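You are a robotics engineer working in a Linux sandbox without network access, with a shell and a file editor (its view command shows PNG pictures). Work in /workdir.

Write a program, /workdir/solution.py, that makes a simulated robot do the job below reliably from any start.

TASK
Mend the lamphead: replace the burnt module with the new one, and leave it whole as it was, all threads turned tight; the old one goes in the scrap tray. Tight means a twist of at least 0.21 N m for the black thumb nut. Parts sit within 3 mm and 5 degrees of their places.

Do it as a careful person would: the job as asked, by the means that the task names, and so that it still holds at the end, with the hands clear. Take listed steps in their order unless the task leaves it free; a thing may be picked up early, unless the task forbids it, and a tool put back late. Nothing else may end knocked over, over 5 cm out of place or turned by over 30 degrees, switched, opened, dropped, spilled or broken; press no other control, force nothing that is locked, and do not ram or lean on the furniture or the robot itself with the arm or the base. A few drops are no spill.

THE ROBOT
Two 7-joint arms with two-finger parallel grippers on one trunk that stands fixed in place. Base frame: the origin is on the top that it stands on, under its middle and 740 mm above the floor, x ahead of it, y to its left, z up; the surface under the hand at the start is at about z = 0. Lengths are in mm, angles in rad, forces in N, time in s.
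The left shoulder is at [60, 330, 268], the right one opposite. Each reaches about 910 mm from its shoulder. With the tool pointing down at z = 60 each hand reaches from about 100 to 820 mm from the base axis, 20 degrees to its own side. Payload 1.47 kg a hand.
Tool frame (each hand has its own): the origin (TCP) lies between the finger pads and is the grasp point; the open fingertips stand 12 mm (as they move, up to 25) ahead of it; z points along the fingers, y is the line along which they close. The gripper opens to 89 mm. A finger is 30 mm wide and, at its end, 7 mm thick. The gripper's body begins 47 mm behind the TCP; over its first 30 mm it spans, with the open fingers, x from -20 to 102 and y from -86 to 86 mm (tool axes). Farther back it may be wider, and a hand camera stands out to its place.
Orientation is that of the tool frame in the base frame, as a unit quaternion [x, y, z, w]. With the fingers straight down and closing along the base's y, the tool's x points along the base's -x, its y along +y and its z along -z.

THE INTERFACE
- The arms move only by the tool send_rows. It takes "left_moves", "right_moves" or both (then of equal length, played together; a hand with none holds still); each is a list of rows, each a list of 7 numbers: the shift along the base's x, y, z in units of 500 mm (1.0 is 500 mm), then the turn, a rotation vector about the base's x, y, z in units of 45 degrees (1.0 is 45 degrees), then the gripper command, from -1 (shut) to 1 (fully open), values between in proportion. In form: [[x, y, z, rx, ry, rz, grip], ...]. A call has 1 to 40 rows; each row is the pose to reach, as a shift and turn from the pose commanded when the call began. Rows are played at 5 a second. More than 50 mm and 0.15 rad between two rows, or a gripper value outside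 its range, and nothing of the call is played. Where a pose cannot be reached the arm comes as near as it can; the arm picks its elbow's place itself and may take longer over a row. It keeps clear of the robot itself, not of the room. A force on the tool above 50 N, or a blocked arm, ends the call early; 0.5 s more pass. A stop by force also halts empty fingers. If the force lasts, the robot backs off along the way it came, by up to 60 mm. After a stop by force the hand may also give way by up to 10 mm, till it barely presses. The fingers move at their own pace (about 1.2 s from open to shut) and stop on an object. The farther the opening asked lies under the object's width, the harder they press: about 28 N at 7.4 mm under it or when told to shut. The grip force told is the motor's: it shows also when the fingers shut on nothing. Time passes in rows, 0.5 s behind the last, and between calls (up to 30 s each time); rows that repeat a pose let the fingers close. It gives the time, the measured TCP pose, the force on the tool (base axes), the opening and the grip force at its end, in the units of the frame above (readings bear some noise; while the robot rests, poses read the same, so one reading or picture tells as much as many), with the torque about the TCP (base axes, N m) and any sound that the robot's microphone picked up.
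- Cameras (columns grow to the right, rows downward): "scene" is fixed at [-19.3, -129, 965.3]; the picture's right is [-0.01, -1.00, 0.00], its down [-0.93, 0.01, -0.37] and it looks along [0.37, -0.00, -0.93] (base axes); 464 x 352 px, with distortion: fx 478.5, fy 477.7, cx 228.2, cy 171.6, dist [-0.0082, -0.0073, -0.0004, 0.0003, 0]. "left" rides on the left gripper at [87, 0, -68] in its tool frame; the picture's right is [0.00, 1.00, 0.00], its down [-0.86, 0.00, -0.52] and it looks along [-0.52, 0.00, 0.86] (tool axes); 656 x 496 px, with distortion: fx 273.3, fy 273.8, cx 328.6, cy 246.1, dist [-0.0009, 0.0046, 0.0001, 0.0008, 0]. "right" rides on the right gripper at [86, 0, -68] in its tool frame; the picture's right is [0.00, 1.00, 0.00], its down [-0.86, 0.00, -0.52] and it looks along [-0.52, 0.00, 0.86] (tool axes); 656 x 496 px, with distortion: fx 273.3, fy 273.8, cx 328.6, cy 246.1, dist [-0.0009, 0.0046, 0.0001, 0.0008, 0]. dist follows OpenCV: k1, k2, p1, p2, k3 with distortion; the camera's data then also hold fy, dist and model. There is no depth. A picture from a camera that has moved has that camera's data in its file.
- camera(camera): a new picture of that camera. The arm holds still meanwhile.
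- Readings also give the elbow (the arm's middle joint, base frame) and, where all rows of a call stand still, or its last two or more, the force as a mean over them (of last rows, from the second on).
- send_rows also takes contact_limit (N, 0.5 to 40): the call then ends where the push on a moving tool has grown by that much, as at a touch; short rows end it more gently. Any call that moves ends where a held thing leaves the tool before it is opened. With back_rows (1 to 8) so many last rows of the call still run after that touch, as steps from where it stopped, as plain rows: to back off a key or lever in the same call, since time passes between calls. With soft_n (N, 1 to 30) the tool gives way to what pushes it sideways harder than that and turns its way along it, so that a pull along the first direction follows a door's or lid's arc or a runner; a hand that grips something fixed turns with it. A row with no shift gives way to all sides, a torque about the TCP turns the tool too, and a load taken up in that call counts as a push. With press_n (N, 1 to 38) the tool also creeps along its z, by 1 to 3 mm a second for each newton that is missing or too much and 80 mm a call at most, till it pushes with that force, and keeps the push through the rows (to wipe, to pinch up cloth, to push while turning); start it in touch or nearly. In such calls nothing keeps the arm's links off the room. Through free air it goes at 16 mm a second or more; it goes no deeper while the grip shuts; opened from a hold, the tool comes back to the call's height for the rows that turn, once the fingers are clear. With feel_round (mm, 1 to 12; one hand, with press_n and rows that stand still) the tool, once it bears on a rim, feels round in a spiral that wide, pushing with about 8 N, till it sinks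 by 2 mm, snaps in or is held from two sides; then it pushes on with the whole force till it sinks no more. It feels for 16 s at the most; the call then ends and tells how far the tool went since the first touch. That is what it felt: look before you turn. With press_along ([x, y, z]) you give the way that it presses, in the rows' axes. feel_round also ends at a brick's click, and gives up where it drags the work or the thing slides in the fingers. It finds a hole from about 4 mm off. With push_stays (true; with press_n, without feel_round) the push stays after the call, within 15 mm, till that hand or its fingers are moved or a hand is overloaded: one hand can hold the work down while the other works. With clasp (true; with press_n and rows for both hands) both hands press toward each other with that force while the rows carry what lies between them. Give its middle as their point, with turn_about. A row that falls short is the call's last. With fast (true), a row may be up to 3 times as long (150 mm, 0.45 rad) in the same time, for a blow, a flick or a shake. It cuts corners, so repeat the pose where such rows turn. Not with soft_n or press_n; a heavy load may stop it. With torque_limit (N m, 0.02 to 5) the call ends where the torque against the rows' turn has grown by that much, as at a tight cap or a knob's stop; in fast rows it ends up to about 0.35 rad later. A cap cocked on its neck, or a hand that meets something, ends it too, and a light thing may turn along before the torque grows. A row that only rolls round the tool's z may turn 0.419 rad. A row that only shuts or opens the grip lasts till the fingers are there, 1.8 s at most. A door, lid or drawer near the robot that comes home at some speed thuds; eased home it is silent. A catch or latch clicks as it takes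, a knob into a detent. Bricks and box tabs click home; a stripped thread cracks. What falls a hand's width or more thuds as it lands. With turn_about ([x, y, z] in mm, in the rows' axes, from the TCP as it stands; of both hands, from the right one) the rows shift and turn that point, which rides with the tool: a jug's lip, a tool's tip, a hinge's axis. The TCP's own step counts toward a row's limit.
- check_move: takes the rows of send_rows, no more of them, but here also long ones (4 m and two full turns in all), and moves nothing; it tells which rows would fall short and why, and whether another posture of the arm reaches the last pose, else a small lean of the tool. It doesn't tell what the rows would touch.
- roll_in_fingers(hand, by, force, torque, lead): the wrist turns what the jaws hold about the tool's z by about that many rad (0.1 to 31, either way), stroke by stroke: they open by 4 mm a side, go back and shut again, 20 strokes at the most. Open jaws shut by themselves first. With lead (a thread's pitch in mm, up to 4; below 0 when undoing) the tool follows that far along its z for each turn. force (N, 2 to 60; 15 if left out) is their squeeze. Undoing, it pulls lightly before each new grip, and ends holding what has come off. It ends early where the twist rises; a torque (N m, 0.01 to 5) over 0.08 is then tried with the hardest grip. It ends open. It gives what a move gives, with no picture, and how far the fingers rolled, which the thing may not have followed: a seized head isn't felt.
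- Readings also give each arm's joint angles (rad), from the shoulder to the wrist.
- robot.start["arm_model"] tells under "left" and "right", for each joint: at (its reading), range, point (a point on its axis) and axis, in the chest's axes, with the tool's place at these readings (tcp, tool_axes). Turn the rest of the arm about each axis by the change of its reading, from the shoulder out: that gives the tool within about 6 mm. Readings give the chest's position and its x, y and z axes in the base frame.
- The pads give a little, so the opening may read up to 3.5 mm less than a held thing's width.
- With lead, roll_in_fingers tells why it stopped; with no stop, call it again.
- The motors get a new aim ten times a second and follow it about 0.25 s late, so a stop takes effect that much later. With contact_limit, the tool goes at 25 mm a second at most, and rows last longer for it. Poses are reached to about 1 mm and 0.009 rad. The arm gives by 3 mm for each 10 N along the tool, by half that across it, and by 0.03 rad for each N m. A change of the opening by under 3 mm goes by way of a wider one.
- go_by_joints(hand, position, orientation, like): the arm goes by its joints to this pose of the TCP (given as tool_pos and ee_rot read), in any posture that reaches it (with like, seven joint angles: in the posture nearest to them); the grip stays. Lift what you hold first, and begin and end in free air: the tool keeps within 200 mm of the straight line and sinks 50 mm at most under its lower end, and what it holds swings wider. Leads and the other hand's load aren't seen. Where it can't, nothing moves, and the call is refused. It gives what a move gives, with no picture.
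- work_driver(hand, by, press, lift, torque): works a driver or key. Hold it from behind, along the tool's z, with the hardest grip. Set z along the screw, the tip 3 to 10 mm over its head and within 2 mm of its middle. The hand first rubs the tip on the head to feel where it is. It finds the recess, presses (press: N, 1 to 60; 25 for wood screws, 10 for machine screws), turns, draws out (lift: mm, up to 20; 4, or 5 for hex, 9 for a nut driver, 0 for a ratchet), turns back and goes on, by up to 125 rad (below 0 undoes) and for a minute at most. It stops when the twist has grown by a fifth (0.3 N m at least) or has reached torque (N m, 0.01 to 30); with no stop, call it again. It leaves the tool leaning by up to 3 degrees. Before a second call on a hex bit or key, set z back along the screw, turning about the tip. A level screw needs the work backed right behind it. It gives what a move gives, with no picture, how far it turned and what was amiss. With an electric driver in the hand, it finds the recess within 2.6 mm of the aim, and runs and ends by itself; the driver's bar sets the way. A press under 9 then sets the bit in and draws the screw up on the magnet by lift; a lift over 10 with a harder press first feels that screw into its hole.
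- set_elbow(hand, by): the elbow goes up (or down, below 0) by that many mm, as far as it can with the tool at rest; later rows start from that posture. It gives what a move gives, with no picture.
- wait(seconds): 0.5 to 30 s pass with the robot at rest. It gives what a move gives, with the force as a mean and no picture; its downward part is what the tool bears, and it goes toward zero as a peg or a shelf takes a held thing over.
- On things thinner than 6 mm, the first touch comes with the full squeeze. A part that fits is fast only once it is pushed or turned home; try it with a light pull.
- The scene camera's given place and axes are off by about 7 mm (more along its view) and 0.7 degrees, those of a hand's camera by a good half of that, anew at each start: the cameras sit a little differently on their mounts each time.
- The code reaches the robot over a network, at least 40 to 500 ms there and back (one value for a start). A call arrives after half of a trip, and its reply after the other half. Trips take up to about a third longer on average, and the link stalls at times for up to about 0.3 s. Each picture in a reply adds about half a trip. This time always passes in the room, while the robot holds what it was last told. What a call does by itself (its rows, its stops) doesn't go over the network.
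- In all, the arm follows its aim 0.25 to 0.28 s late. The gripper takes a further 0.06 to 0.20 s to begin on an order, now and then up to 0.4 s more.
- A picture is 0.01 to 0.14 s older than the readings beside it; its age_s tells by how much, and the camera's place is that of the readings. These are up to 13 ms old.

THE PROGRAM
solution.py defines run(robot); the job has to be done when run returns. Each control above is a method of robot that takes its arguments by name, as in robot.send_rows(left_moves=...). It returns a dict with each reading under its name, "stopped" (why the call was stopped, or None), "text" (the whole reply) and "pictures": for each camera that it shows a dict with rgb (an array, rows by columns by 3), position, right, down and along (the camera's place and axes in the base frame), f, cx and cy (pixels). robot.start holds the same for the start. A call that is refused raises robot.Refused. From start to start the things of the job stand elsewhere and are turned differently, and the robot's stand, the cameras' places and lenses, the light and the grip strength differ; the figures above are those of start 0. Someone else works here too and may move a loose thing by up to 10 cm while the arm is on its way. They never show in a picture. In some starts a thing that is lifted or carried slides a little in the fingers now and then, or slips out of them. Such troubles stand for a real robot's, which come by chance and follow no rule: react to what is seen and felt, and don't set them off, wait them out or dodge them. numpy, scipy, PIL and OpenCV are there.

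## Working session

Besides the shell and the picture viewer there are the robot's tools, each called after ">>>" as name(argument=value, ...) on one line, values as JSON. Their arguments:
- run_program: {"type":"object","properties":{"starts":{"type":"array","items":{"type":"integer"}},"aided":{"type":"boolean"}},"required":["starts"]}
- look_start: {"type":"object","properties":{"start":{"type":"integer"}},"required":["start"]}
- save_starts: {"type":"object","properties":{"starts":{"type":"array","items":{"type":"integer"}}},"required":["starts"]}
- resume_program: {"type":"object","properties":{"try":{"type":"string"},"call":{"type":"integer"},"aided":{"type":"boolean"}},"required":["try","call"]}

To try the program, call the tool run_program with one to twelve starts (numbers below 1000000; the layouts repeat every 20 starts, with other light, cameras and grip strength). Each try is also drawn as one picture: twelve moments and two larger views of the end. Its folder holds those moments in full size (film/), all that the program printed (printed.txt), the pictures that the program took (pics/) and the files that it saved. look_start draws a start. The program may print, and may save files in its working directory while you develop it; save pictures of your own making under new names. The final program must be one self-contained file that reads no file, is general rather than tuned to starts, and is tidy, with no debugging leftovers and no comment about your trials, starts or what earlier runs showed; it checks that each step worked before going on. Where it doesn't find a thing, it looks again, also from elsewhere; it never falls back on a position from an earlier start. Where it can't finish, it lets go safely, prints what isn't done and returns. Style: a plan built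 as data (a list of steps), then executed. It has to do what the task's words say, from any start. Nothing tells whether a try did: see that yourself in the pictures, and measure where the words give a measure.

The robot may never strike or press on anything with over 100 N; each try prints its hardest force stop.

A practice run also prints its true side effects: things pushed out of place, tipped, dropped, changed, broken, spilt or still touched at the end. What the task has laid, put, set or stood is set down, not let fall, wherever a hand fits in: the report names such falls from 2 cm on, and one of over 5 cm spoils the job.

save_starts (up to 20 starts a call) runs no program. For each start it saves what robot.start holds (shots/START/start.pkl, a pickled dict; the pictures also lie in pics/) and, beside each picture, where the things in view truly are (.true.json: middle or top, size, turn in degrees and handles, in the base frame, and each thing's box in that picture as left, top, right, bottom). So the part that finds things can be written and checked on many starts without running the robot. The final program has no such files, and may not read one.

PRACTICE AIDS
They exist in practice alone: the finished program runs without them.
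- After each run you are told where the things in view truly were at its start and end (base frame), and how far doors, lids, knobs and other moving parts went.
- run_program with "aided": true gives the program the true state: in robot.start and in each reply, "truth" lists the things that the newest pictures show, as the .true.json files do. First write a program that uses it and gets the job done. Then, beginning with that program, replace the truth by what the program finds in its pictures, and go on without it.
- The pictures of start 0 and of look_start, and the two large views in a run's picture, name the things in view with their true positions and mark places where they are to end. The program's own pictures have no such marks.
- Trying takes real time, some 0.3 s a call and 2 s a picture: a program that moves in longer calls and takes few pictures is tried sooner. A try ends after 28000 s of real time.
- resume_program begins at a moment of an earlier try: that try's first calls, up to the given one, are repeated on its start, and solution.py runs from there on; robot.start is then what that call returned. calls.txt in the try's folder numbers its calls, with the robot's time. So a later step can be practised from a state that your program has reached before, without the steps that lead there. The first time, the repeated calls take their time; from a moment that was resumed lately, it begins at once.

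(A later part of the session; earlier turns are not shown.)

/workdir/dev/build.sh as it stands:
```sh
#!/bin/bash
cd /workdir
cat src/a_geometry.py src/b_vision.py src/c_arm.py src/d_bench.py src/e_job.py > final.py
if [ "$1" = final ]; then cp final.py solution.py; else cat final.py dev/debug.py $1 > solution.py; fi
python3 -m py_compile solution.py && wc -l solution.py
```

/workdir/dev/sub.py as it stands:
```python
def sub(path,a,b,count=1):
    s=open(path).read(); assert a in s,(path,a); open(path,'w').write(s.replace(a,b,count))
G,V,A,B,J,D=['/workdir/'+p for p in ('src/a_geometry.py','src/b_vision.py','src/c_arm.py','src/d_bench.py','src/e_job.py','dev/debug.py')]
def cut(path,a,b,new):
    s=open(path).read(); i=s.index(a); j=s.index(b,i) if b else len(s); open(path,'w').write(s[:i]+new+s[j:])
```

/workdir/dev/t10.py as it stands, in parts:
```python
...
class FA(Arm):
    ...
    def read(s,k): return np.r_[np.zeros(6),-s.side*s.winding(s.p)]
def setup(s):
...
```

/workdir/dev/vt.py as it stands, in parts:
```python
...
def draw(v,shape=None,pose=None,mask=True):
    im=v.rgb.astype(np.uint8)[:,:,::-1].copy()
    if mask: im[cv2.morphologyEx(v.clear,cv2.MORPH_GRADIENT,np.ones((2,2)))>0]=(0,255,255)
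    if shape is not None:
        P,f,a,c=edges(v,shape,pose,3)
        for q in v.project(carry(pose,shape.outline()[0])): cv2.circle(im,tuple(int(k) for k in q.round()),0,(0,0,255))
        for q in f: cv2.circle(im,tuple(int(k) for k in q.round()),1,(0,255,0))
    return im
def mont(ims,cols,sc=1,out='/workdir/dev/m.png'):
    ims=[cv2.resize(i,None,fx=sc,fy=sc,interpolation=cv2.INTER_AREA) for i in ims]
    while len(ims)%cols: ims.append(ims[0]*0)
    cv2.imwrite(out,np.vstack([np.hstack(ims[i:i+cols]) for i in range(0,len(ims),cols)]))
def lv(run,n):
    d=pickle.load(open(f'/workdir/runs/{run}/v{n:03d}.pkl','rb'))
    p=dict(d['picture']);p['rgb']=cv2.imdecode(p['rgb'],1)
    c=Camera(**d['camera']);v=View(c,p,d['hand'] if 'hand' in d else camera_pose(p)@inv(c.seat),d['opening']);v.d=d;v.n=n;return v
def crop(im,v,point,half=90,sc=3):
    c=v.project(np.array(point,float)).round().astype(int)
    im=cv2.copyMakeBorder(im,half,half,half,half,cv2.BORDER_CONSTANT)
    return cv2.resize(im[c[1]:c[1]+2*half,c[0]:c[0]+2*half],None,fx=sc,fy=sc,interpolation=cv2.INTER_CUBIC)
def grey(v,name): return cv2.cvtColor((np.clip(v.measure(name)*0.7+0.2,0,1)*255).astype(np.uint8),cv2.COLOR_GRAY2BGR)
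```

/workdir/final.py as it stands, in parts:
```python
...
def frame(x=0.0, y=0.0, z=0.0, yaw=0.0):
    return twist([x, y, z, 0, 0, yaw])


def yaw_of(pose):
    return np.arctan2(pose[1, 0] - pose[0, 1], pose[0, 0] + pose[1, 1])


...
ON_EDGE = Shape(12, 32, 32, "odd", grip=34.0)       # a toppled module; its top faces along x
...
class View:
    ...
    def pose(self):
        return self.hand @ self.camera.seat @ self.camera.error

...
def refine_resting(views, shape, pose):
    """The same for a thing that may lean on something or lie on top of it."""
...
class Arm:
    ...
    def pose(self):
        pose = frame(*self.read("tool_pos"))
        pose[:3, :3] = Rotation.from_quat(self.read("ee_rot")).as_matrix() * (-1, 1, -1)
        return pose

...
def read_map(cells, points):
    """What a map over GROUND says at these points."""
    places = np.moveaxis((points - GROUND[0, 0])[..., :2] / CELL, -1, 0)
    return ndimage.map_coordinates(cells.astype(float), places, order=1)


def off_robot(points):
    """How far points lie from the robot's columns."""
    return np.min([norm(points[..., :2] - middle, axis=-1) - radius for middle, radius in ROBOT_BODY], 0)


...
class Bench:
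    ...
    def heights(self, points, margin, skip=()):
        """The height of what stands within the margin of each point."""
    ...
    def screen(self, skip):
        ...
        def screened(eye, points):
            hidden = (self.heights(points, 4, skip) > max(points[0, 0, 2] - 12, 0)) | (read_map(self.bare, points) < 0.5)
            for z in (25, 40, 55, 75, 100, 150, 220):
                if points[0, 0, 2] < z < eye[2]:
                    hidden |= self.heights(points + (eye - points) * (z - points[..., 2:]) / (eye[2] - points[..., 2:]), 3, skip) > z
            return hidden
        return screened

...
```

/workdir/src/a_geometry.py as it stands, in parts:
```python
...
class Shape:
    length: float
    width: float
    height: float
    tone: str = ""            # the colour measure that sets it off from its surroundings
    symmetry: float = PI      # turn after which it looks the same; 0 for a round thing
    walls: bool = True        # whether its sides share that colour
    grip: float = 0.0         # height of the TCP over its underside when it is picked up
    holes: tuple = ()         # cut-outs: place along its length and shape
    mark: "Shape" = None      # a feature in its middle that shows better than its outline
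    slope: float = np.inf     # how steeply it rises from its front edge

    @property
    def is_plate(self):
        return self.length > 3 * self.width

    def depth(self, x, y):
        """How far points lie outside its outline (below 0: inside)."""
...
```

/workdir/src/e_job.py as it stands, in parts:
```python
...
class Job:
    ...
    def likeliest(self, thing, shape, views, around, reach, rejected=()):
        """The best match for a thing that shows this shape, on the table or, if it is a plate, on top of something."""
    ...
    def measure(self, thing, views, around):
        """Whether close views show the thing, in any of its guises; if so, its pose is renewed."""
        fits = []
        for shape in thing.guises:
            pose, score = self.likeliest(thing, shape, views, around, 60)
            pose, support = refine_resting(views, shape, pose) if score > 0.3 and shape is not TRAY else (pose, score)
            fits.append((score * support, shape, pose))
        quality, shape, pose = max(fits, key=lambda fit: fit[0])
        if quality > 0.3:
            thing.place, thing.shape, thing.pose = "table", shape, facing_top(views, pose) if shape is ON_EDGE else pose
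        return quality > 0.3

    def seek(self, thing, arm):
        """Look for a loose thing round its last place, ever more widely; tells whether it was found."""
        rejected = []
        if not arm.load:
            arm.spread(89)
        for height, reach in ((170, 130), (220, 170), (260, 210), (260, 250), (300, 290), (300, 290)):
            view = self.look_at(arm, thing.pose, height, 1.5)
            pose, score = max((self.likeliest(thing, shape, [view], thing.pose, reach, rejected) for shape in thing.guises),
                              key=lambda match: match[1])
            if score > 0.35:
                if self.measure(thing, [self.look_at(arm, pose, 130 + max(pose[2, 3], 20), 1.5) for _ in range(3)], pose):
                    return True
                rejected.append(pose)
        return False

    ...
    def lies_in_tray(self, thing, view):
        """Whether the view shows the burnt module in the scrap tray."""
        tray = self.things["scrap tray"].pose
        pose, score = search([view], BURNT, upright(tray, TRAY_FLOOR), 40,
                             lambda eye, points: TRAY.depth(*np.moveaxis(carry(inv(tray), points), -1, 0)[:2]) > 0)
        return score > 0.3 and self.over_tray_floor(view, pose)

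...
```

View /workdir/dev/m.png

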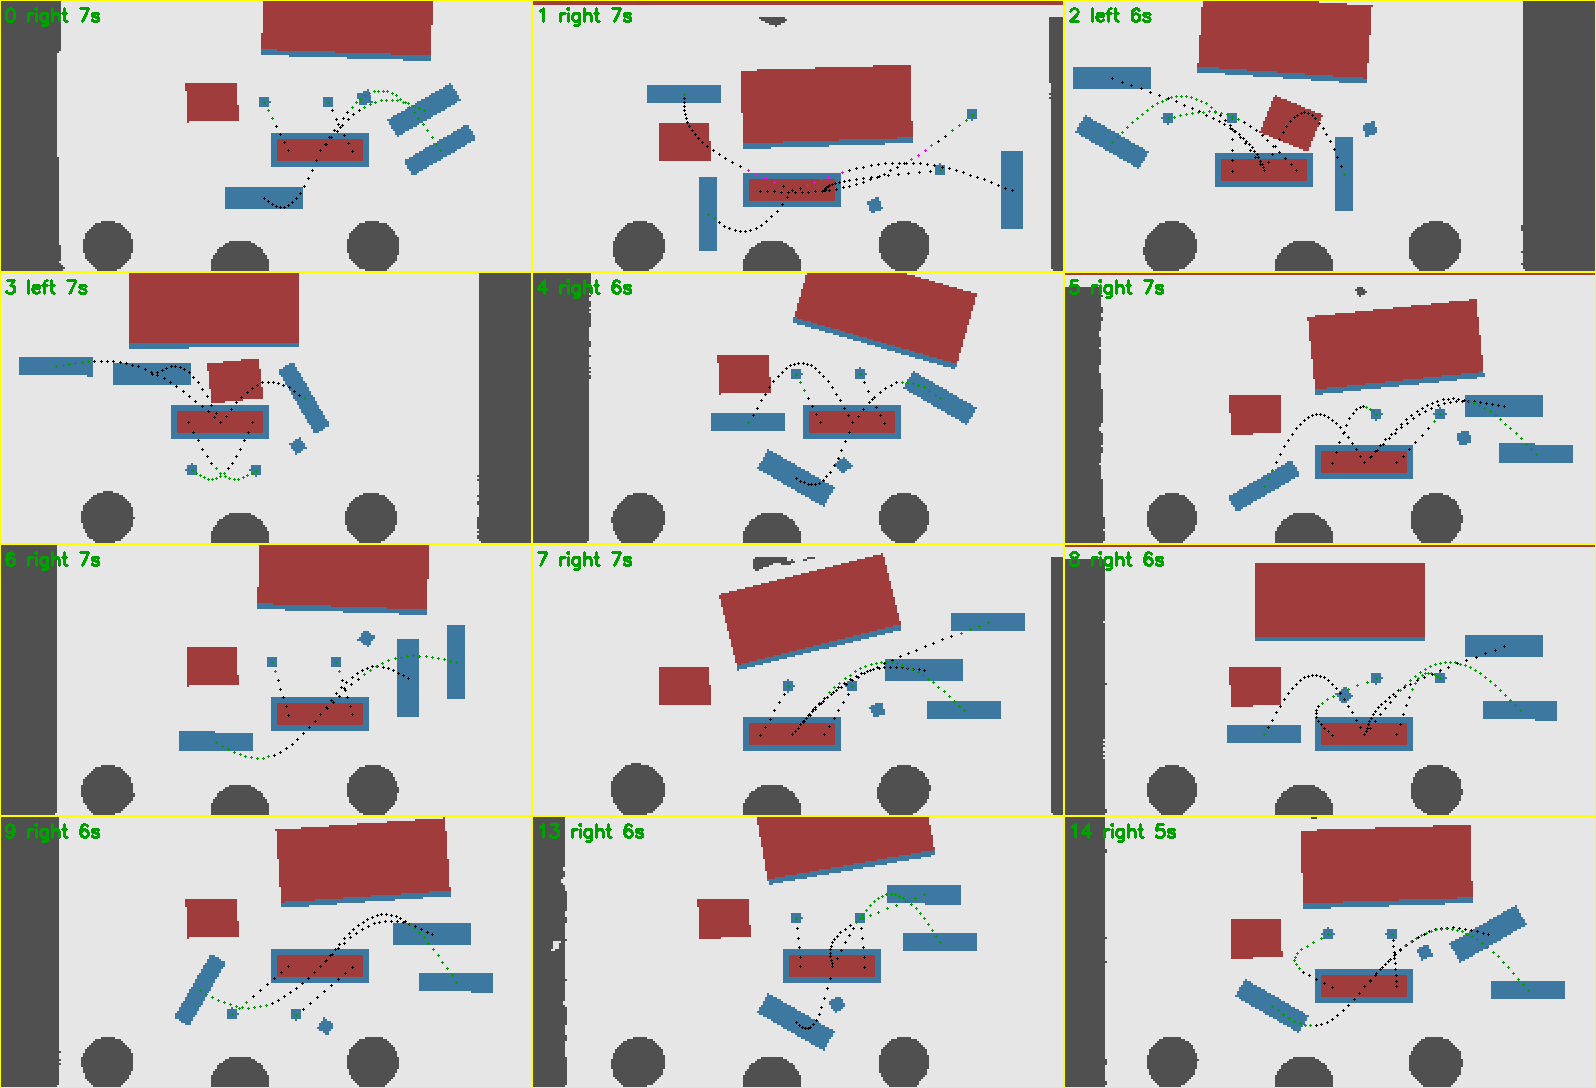

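```bash
cd /workdir; cat > dev/t11.py <<'E'
import sys
__name__='x'
exec(open('/workdir/dev/t10.py').read())
exec("def lv"+open('/workdir/dev/vt.py').read().split("def lv")[1])
exec("def draw"+open('/workdir/dev/vt.py').read().split("def draw")[1].split("def lv")[0])
def P(p): return f"({p[0,3]:.1f},{p[1,3]:.1f},{p[2,3]:.1f} y{np.degrees(yaw_of(p)):.1f})"
E
cat > /tmp/a.py <<'E'
exec(open('/workdir/dev/t11.py').read())
j,b,a=setup(4)
t=j.things['new module']; t.place='lost'; t.pose=frame(290,-240,0)
j.things['burnt module'].place='tray'
ims=[]
for n in range(31,40):
    try: v=lv('017_start4',n)
    except Exception as e: break
    print(n,P(v.hand),[(x['name'],x['centre'],x['yaw'],x['tilt']) for x in v.d['truth'] if 'module' in x['name'] and x['centre'][2]<20])
    for sh in t.guises:
        t0=time.time();p,s=j.likeliest(t,sh,[v],t.pose,210); print('   ',sh.tone,P(p),round(s,2),round(time.time()-t0,1))
    ims.append(draw(v))
mont(ims,3,0.7)
E
python3 /tmp/a.py
```

```text
Traceback (most recent call last):
  File "/tmp/a.py", line 1, in <module>
    exec(open('/workdir/dev/t11.py').read())
    ~~~~^^^^^^^^^^^^^^^^^^^^^^^^^^^^^^^^^^^^
  File "<string>", line 3, in <module>
  File "<string>", line 2, in <module>
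  File "<string>", line 100, in <module>
AttributeError: 'NoneType' object has no attribute '__dict__'. Did you mean: '__dir__'?
```

View /workdir/dev/m.png

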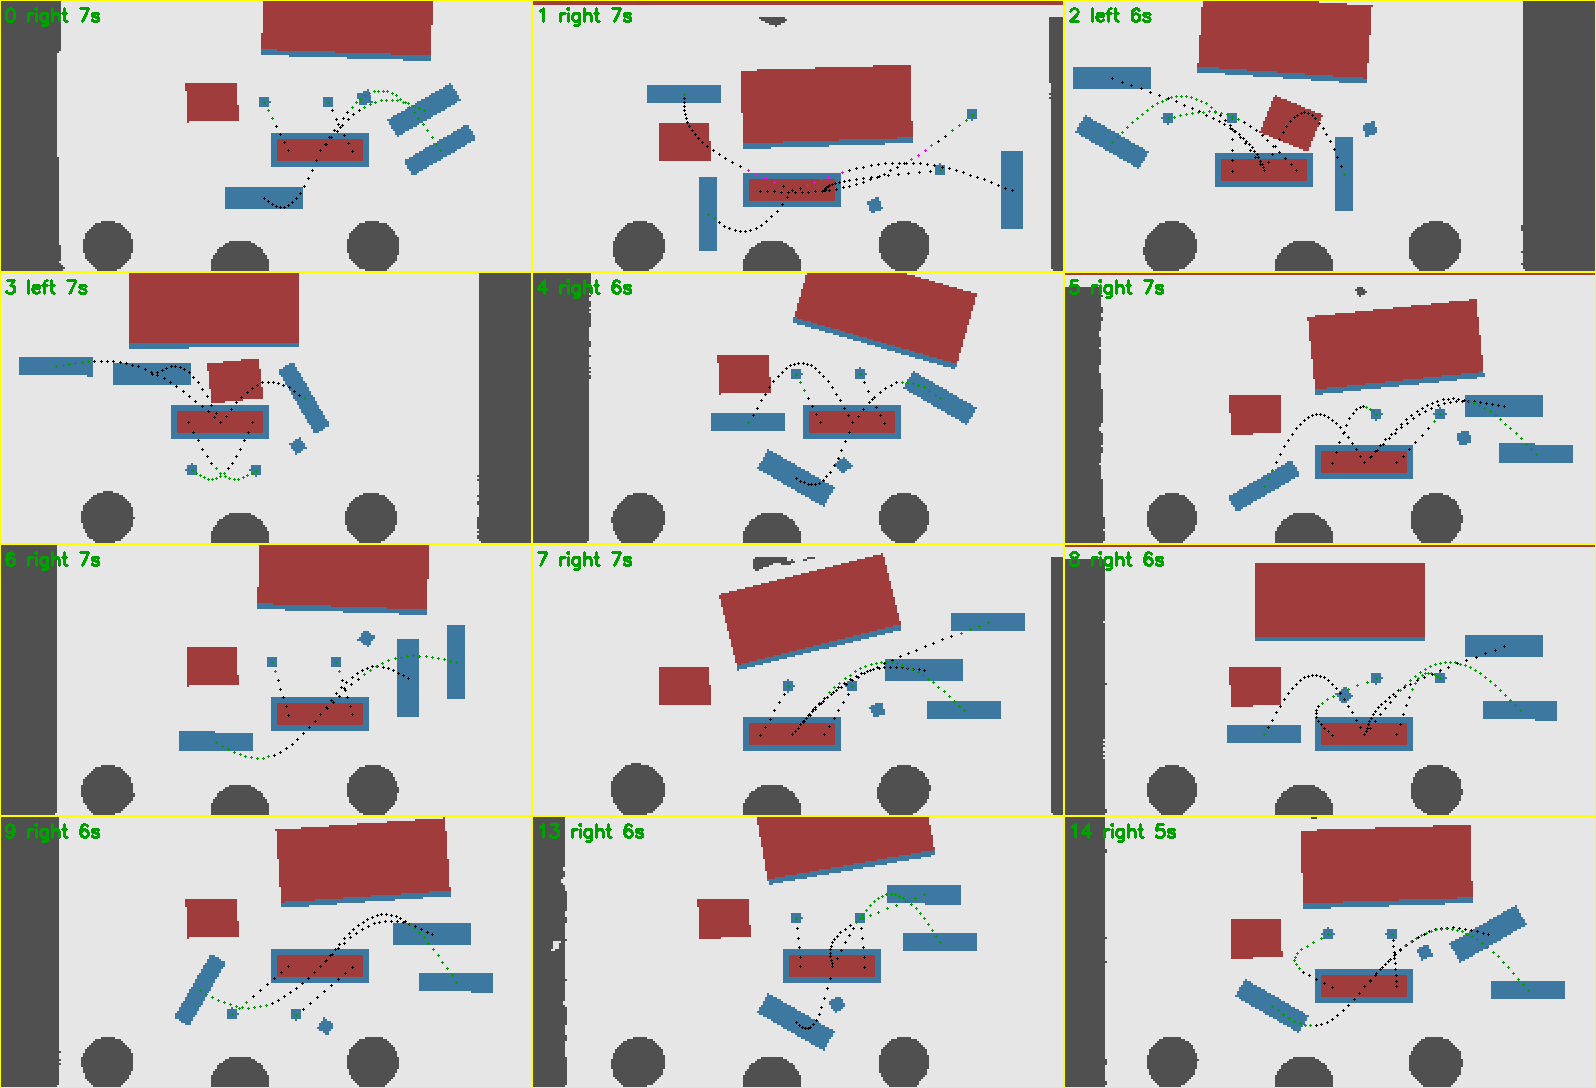

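```bash
cd /workdir; sed -i 's/    mark: "Shape" = None      # a feature in its middle that shows better than its outline/    mark: object = None       # the shape of a feature in its middle that shows better than its outline/' src/a_geometry.py; dev/build.sh; python3 /tmp/a.py
```

```text
1518 solution.py
31 (190.1,-177.2,69.2 y-145.4) [('module', [191.0, -178.0, 6.0], 131.0, 0), ('burnt module', [422.0, 66.0, 10.0], -133.0, 0)]
    white (191.4,-178.6,0.0 y-45.0) 0.94 0.2
    odd (60.9,-41.1,0.0 y-42.7) 0.8 0.2
    copper (193.4,-174.6,0.0 y34.4) 0.21 0.2
32 (190.4,-178.7,27.7 y-139.4) [('module', [191.0, -178.0, 6.0], 131.0, 0), ('burnt module', [422.0, 66.0, 10.0], -133.0, 0)]
    white (183.4,-168.6,0.0 y-45.0) 0.17 0.2
    odd (120.9,-257.1,0.0 y51.8) 0.76 0.2
    copper (203.4,-178.6,0.0 y-31.8) 0.21 0.2
33 (287.8,-238.5,170.1 y-175.8) [('module', [163.0, -205.0, 16.0], 167.0, 90), ('burnt module', [422.0, 66.0, 10.0], -133.0, 0)]
    white (251.4,-480.6,0.0 y34.4) 0.33 0.3
    odd (258.9,-473.1,0.0 y83.3) 0.89 0.3
    copper (155.4,-204.6,0.0 y-5.3) 0.95 0.3
34 (300.4,-140.7,194.7 y110.2) [('module', [163.0, -205.0, 16.0], 167.0, 90), ('burnt module', [422.0, 66.0, 10.0], -133.0, 0)]
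    white (401.4,-206.6,0.0 y21.2) 0.67 0.3
    odd (300.9,-7.1,0.0 y-90.0) 0.87 0.3
    copper (157.4,-204.6,0.0 y-5.3) 0.95 0.3
35 (325.9,-183.5,194.8 y-49.2) [('module', [163.0, -205.0, 16.0], 167.0, 90), ('burnt module', [422.0, 66.0, 10.0], -133.0, 0)]
    white (517.4,-172.6,0.0 y-5.3) 0.27 0.3
    odd (252.9,-473.1,0.0 y83.3) 0.88 0.3
    copper (159.4,-210.6,0.0 y21.2) 0.65 0.3
36 (252.4,-108.2,169.9 y-136.9) [('module', [163.0, -205.0, 16.0], 167.0, 90), ('burnt module', [422.0, 66.0, 10.0], -133.0, 0)]
    white (59.4,-402.6,0.0 y7.9) 0.44 0.3
    odd (58.9,-17.1,0.0 y-11.2) 0.94 0.3
    copper (159.4,-208.6,0.0 y7.9) 0.63 0.3
37 (291.9,-162.7,195.4 y118.9) [('module', [163.0, -205.0, 16.0], 167.0, 90), ('burnt module', [422.0, 66.0, 10.0], -133.0, 0)]
    white (409.4,-214.6,0.0 y34.4) 0.54 0.3
    odd (300.9,-7.1,0.0 y-90.0) 0.88 0.3
    copper (157.4,-204.6,0.0 y-5.3) 0.96 0.3
38 (320.1,-203.8,195.8 y-52.2) [('module', [163.0, -205.0, 16.0], 167.0, 90), ('burnt module', [422.0, 66.0, 10.0], -133.0, 0)]
    white (517.4,-172.6,0.0 y-5.3) 0.26 0.3
    odd (162.9,-207.1,0.0 y-27.0) 0.8 0.3
    copper (159.4,-208.6,0.0 y21.2) 0.67 0.3
39 (252.9,-107.9,169.4 y-136.8) [('module', [163.0, -205.0, 16.0], 167.0, 90), ('burnt module', [422.0, 66.0, 10.0], -133.0, 0)]
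    white (57.4,-402.6,0.0 y7.9) 0.42 0.3
    odd (58.9,-17.1,0.0 y-11.2) 0.94 0.3
    copper (157.4,-208.6,0.0 y7.9) 0.64 0.3
```

```bash
cd /workdir; cat > /tmp/a.py <<'E'
exec(open('/workdir/dev/t11.py').read())
j,b,a=setup(4)
t=j.things['new module']; t.place='lost'; t.pose=frame(290,-240,0)
j.things['burnt module'].place='tray'
for ns in ((33,34,35),(36,37,38),(33,36,39),(31,)):
    V=[lv('017_start4',n) for n in ns]
    ar=frame(157,-205) if ns[0]>31 else frame(191,-178)
    for sh in t.guises:
        p,s=j.likeliest(t,sh,V,ar,60); p2,su=refine_resting(V,sh,p); print('   ',sh.tone,P(p),round(s,2),P(p2),round(su,2))
    print(j.measure(t,V,ar),t.shape.tone,P(t.pose))
    if ns[0]==33: ims=[crop(draw(v,t.shape,t.pose),v,t.pose[:3,3],50,4) for v in V]
mont(ims,3,1)
E
python3 /tmp/a.py
```

```text
    white (96.4,-285.6,0.0 y7.9) 0.34 (99.3,-299.1,0.0 y-38.1) 0.3
    odd (109.9,-282.1,0.0 y51.8) 0.74 (74.1,-276.6,0.0 y72.9) 0.43
    copper (156.4,-205.6,0.0 y-5.3) 0.79 (153.2,-203.2,0.0 y-13.4) 0.5
True copper (153.2,-203.2,0.0 y-13.4)
    white (96.4,-283.6,0.0 y7.9) 0.33 (104.2,-296.0,0.0 y-13.7) 0.25
    odd (157.9,-124.1,0.0 y83.3) 0.77 (129.5,-117.9,-21.4 y61.0) 0.42
    copper (158.4,-205.6,0.0 y7.9) 0.7 (164.8,-205.5,12.3 y21.9) 0.25
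True odd (129.5,-117.9,-21.4 y61.0)
    white (96.4,-283.6,0.0 y7.9) 0.34 (97.8,-297.3,0.0 y-48.3) 0.39
    odd (155.9,-122.1,0.0 y83.3) 0.89 (180.2,-95.0,41.3 y59.0) 0.66
    copper (156.4,-205.6,0.0 y-5.3) 0.71 (152.7,-203.6,0.0 y-12.3) 0.46
True odd (180.2,-95.0,41.3 y59.0)
    white (190.4,-178.6,0.0 y-45.0) 0.95 (190.6,-178.4,0.0 y-49.2) 1.0
    odd (187.9,-181.1,0.0 y36.1) 0.77 (185.5,-183.3,-16.3 y40.8) 1.0
    copper (268.4,-100.6,0.0 y7.9) 0.24 (268.4,-100.6,0.0 y7.9) 0.0
True white (190.6,-178.4,0.0 y-49.2)
```

View /workdir/dev/m.png

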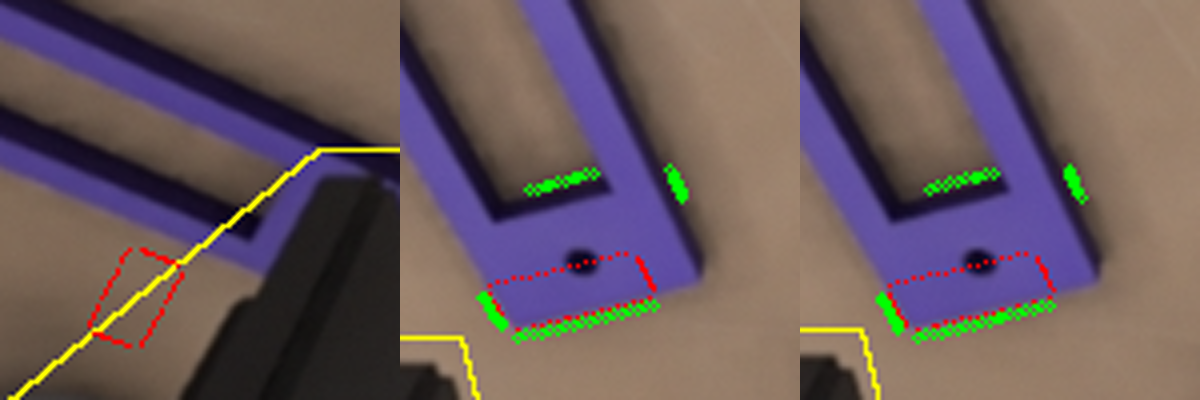

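```bash
cd /workdir; cat > /tmp/a.py <<'E'
exec(open('/workdir/dev/t11.py').read())
ims=[]
V=[lv('017_start4',n) for n in (33,34,35,36)]
pose=frame(163,-205,0,np.radians(167))
ims=[crop(draw(v),v,(163,-205,16),50,3) for v in V]+[crop(grey(v,'copper'),v,(163,-205,16),50,3) for v in V]+[crop(grey(v,'white'),v,(163,-205,16),50,3) for v in V]
v=lv('017_start4',31);w=lv('017_start2',30)
ims+=[crop(draw(v),v,(191,-178,6),100,1.5),crop(grey(v,'copper'),v,(191,-178,6),100,1.5),crop(grey(v,'white'),v,(191,-178,6),100,1.5)]
bm=[x for x in w.d['truth'] if 'burnt' in x['name']][0]['centre']
ims+=[crop(draw(w),w,bm,100,1.5)]
mont(ims,4,1)
E
python3 /tmp/a.py
```

```text
(no output)
```

View /workdir/dev/m.png

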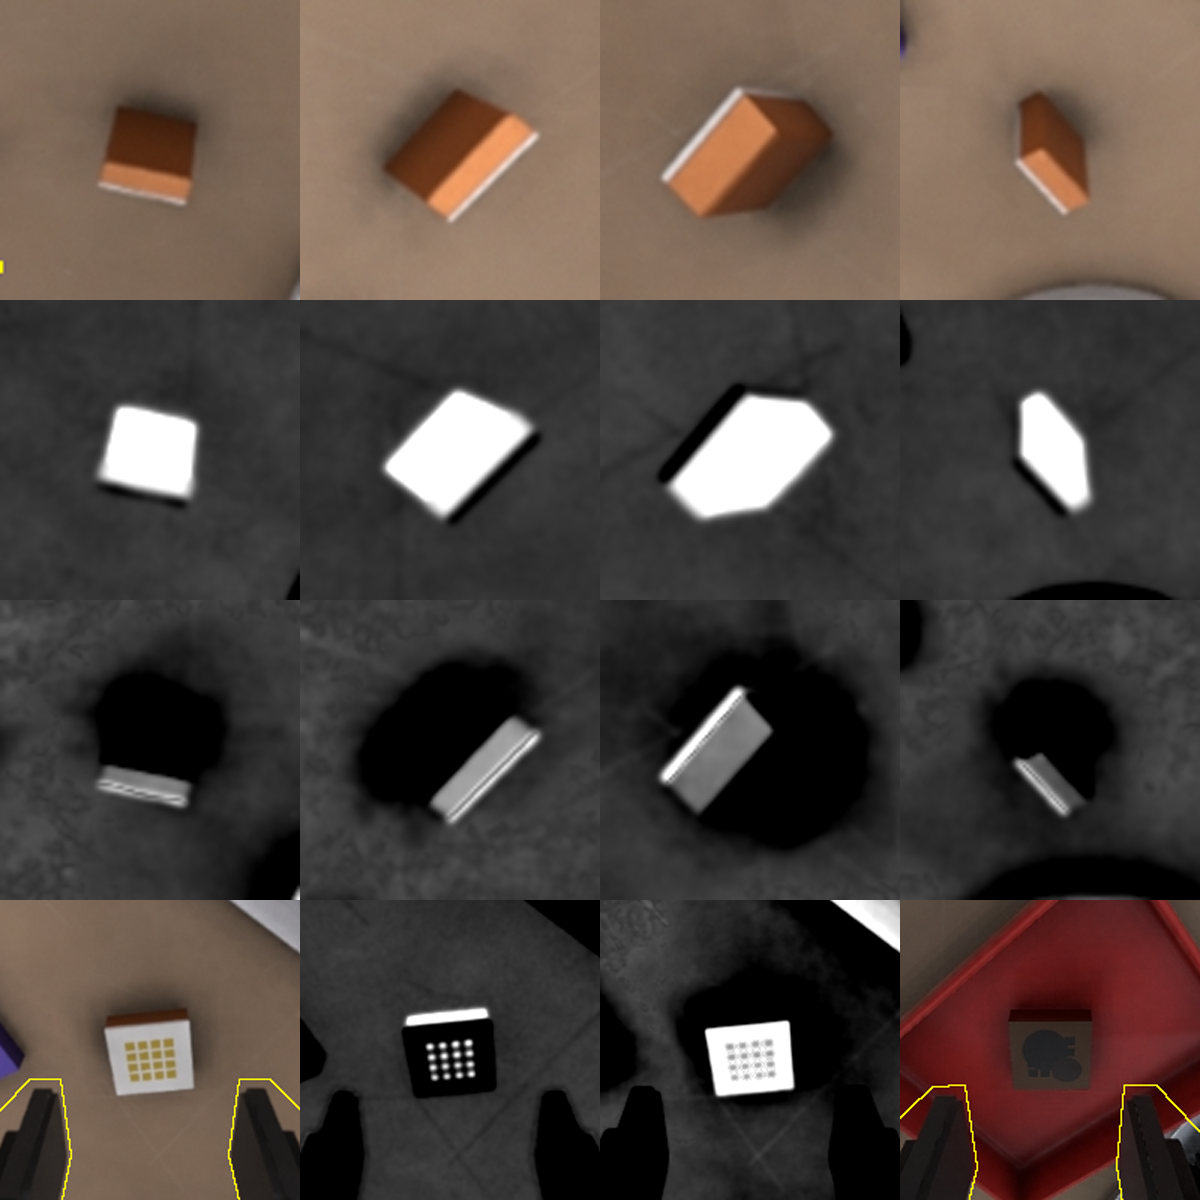

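```bash
cd /workdir; cat > /tmp/e7.py <<'E'
exec(open('/workdir/dev/sub.py').read())
sub(J,"""            pose, score = self.likeliest(thing, shape, views, around, 60)
""","""            pose, score = self.likeliest(thing, shape, views, around, 60 if shape.is_plate else 10)
""")
sub(J,"""            fits.append((score * support, shape, pose))
""","""            fits.append((score * support * (pose[2, 3] > -5), shape, pose))
""")
sub(J,"""            pose, score = max((self.likeliest(thing, shape, [view], thing.pose, reach, rejected) for shape in thing.guises),
                              key=lambda match: match[1])
""","""            pose, score = max((self.likeliest(thing, shape, [view], thing.pose, reach, rejected)
                               for shape in thing.guises if shape is not ON_EDGE), key=lambda match: match[1])
""")
sub(B,"""            hidden = (self.heights(points, 4, skip) > max(points[0, 0, 2] - 12, 0)) | (read_map(self.bare, points) < 0.5)
            for z in (25, 40, 55, 75, 100, 150, 220):
                if points[0, 0, 2] < z < eye[2]:
                    hidden |= self.heights(points + (eye - points) * (z - points[..., 2:]) / (eye[2] - points[..., 2:]), 3, skip) > z
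""","""            hidden = (self.heights(points, 4, skip) > max(points[0, 0, 2] - 12, 0)) | (read_map(self.bare, points) < 0.5)
            for z in (25, 40, 55, 75, 100, 150, 220):
                if points[0, 0, 2] < z < eye[2]:
                    between = points + (eye - points) * (z - points[..., 2:]) / (eye[2] - points[..., 2:])
                    hidden |= (self.heights(between, 3, skip) > z) | (off_robot(between) < 5)
""")
E
python3 /tmp/e7.py; dev/build.sh; cat > /tmp/a.py <<'E'
exec(open('/workdir/dev/t11.py').read())
j,b,a=setup(4)
t=j.things['new module']; t.place='lost'; t.pose=frame(290,-240,0)
j.things['burnt module'].place='tray'
for ns in ((33,34,35),(36,37,38),(33,36,39),(34,35,36),(31,)):
    V=[lv('017_start4',n) for n in ns]
    ar=frame(157,-205) if ns[0]>31 else frame(191,-178)
    for sh in t.guises:
        p,s=j.likeliest(t,sh,V,ar,10); p2,su=refine_resting(V,sh,p); print('   ',sh.tone,P(p),round(s,2),P(p2),round(su,2))
    print(j.measure(t,V,ar),t.shape.tone,P(t.pose))
    if ns[0]==34: ims=[crop(draw(v,t.shape,t.pose),v,t.pose[:3,3],50,4) for v in V]
mont(ims,3,1)
j,b,a=setup(2); print(j.lies_in_tray(None,lv('017_start2',30)))
E
python3 /tmp/a.py
```

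```text
1519 solution.py
    white (146.4,-205.6,0.0 y-31.8) 0.19 (151.2,-201.3,13.6 y-33.5) 0.21
    odd (157.9,-206.1,0.0 y-11.2) 0.67 (163.2,-205.6,0.0 y-13.2) 0.83
    copper (156.4,-205.6,0.0 y-5.3) 0.79 (153.2,-203.2,0.0 y-13.4) 0.5
True odd (163.2,-205.6,0.0 y166.8)
    white (146.4,-205.6,0.0 y34.4) 0.18 (159.2,-205.4,18.0 y25.2) 0.17
    odd (161.9,-206.1,0.0 y-11.2) 0.68 (163.4,-205.4,0.0 y-12.9) 0.83
    copper (158.4,-205.6,0.0 y7.9) 0.7 (164.8,-205.5,12.3 y21.9) 0.25
True odd (163.4,-205.4,0.0 y167.1)
    white (140.4,-211.6,0.0 y-45.0) 0.11 (159.8,-204.9,19.0 y-61.3) 0.22
    odd (165.9,-198.1,0.0 y-90.0) 0.62 (164.8,-205.8,0.0 y-13.0) 0.99
    copper (156.4,-205.6,0.0 y-5.3) 0.71 (152.7,-203.6,0.0 y-12.3) 0.46
True odd (164.8,-205.8,0.0 y167.0)
    white (146.4,-207.6,0.0 y34.4) 0.17 (152.7,-202.8,20.4 y-12.6) 0.45
    odd (163.9,-206.1,0.0 y-27.0) 0.67 (163.2,-205.6,0.0 y-13.1) 0.83
    copper (158.4,-207.6,0.0 y7.9) 0.7 (165.2,-205.4,13.0 y22.3) 0.25
True odd (163.2,-205.6,0.0 y166.9)
    white (190.4,-178.6,0.0 y-45.0) 0.95 (190.6,-178.4,0.0 y-49.2) 1.0
    odd (187.9,-181.1,0.0 y36.1) 0.77 (185.5,-183.3,-16.3 y40.8) 1.0
    copper (194.4,-176.6,0.0 y-45.0) 0.22 (179.8,-192.3,-31.5 y-49.5) 0.64
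True white (190.6,-178.4,0.0 y-49.2)
True
```

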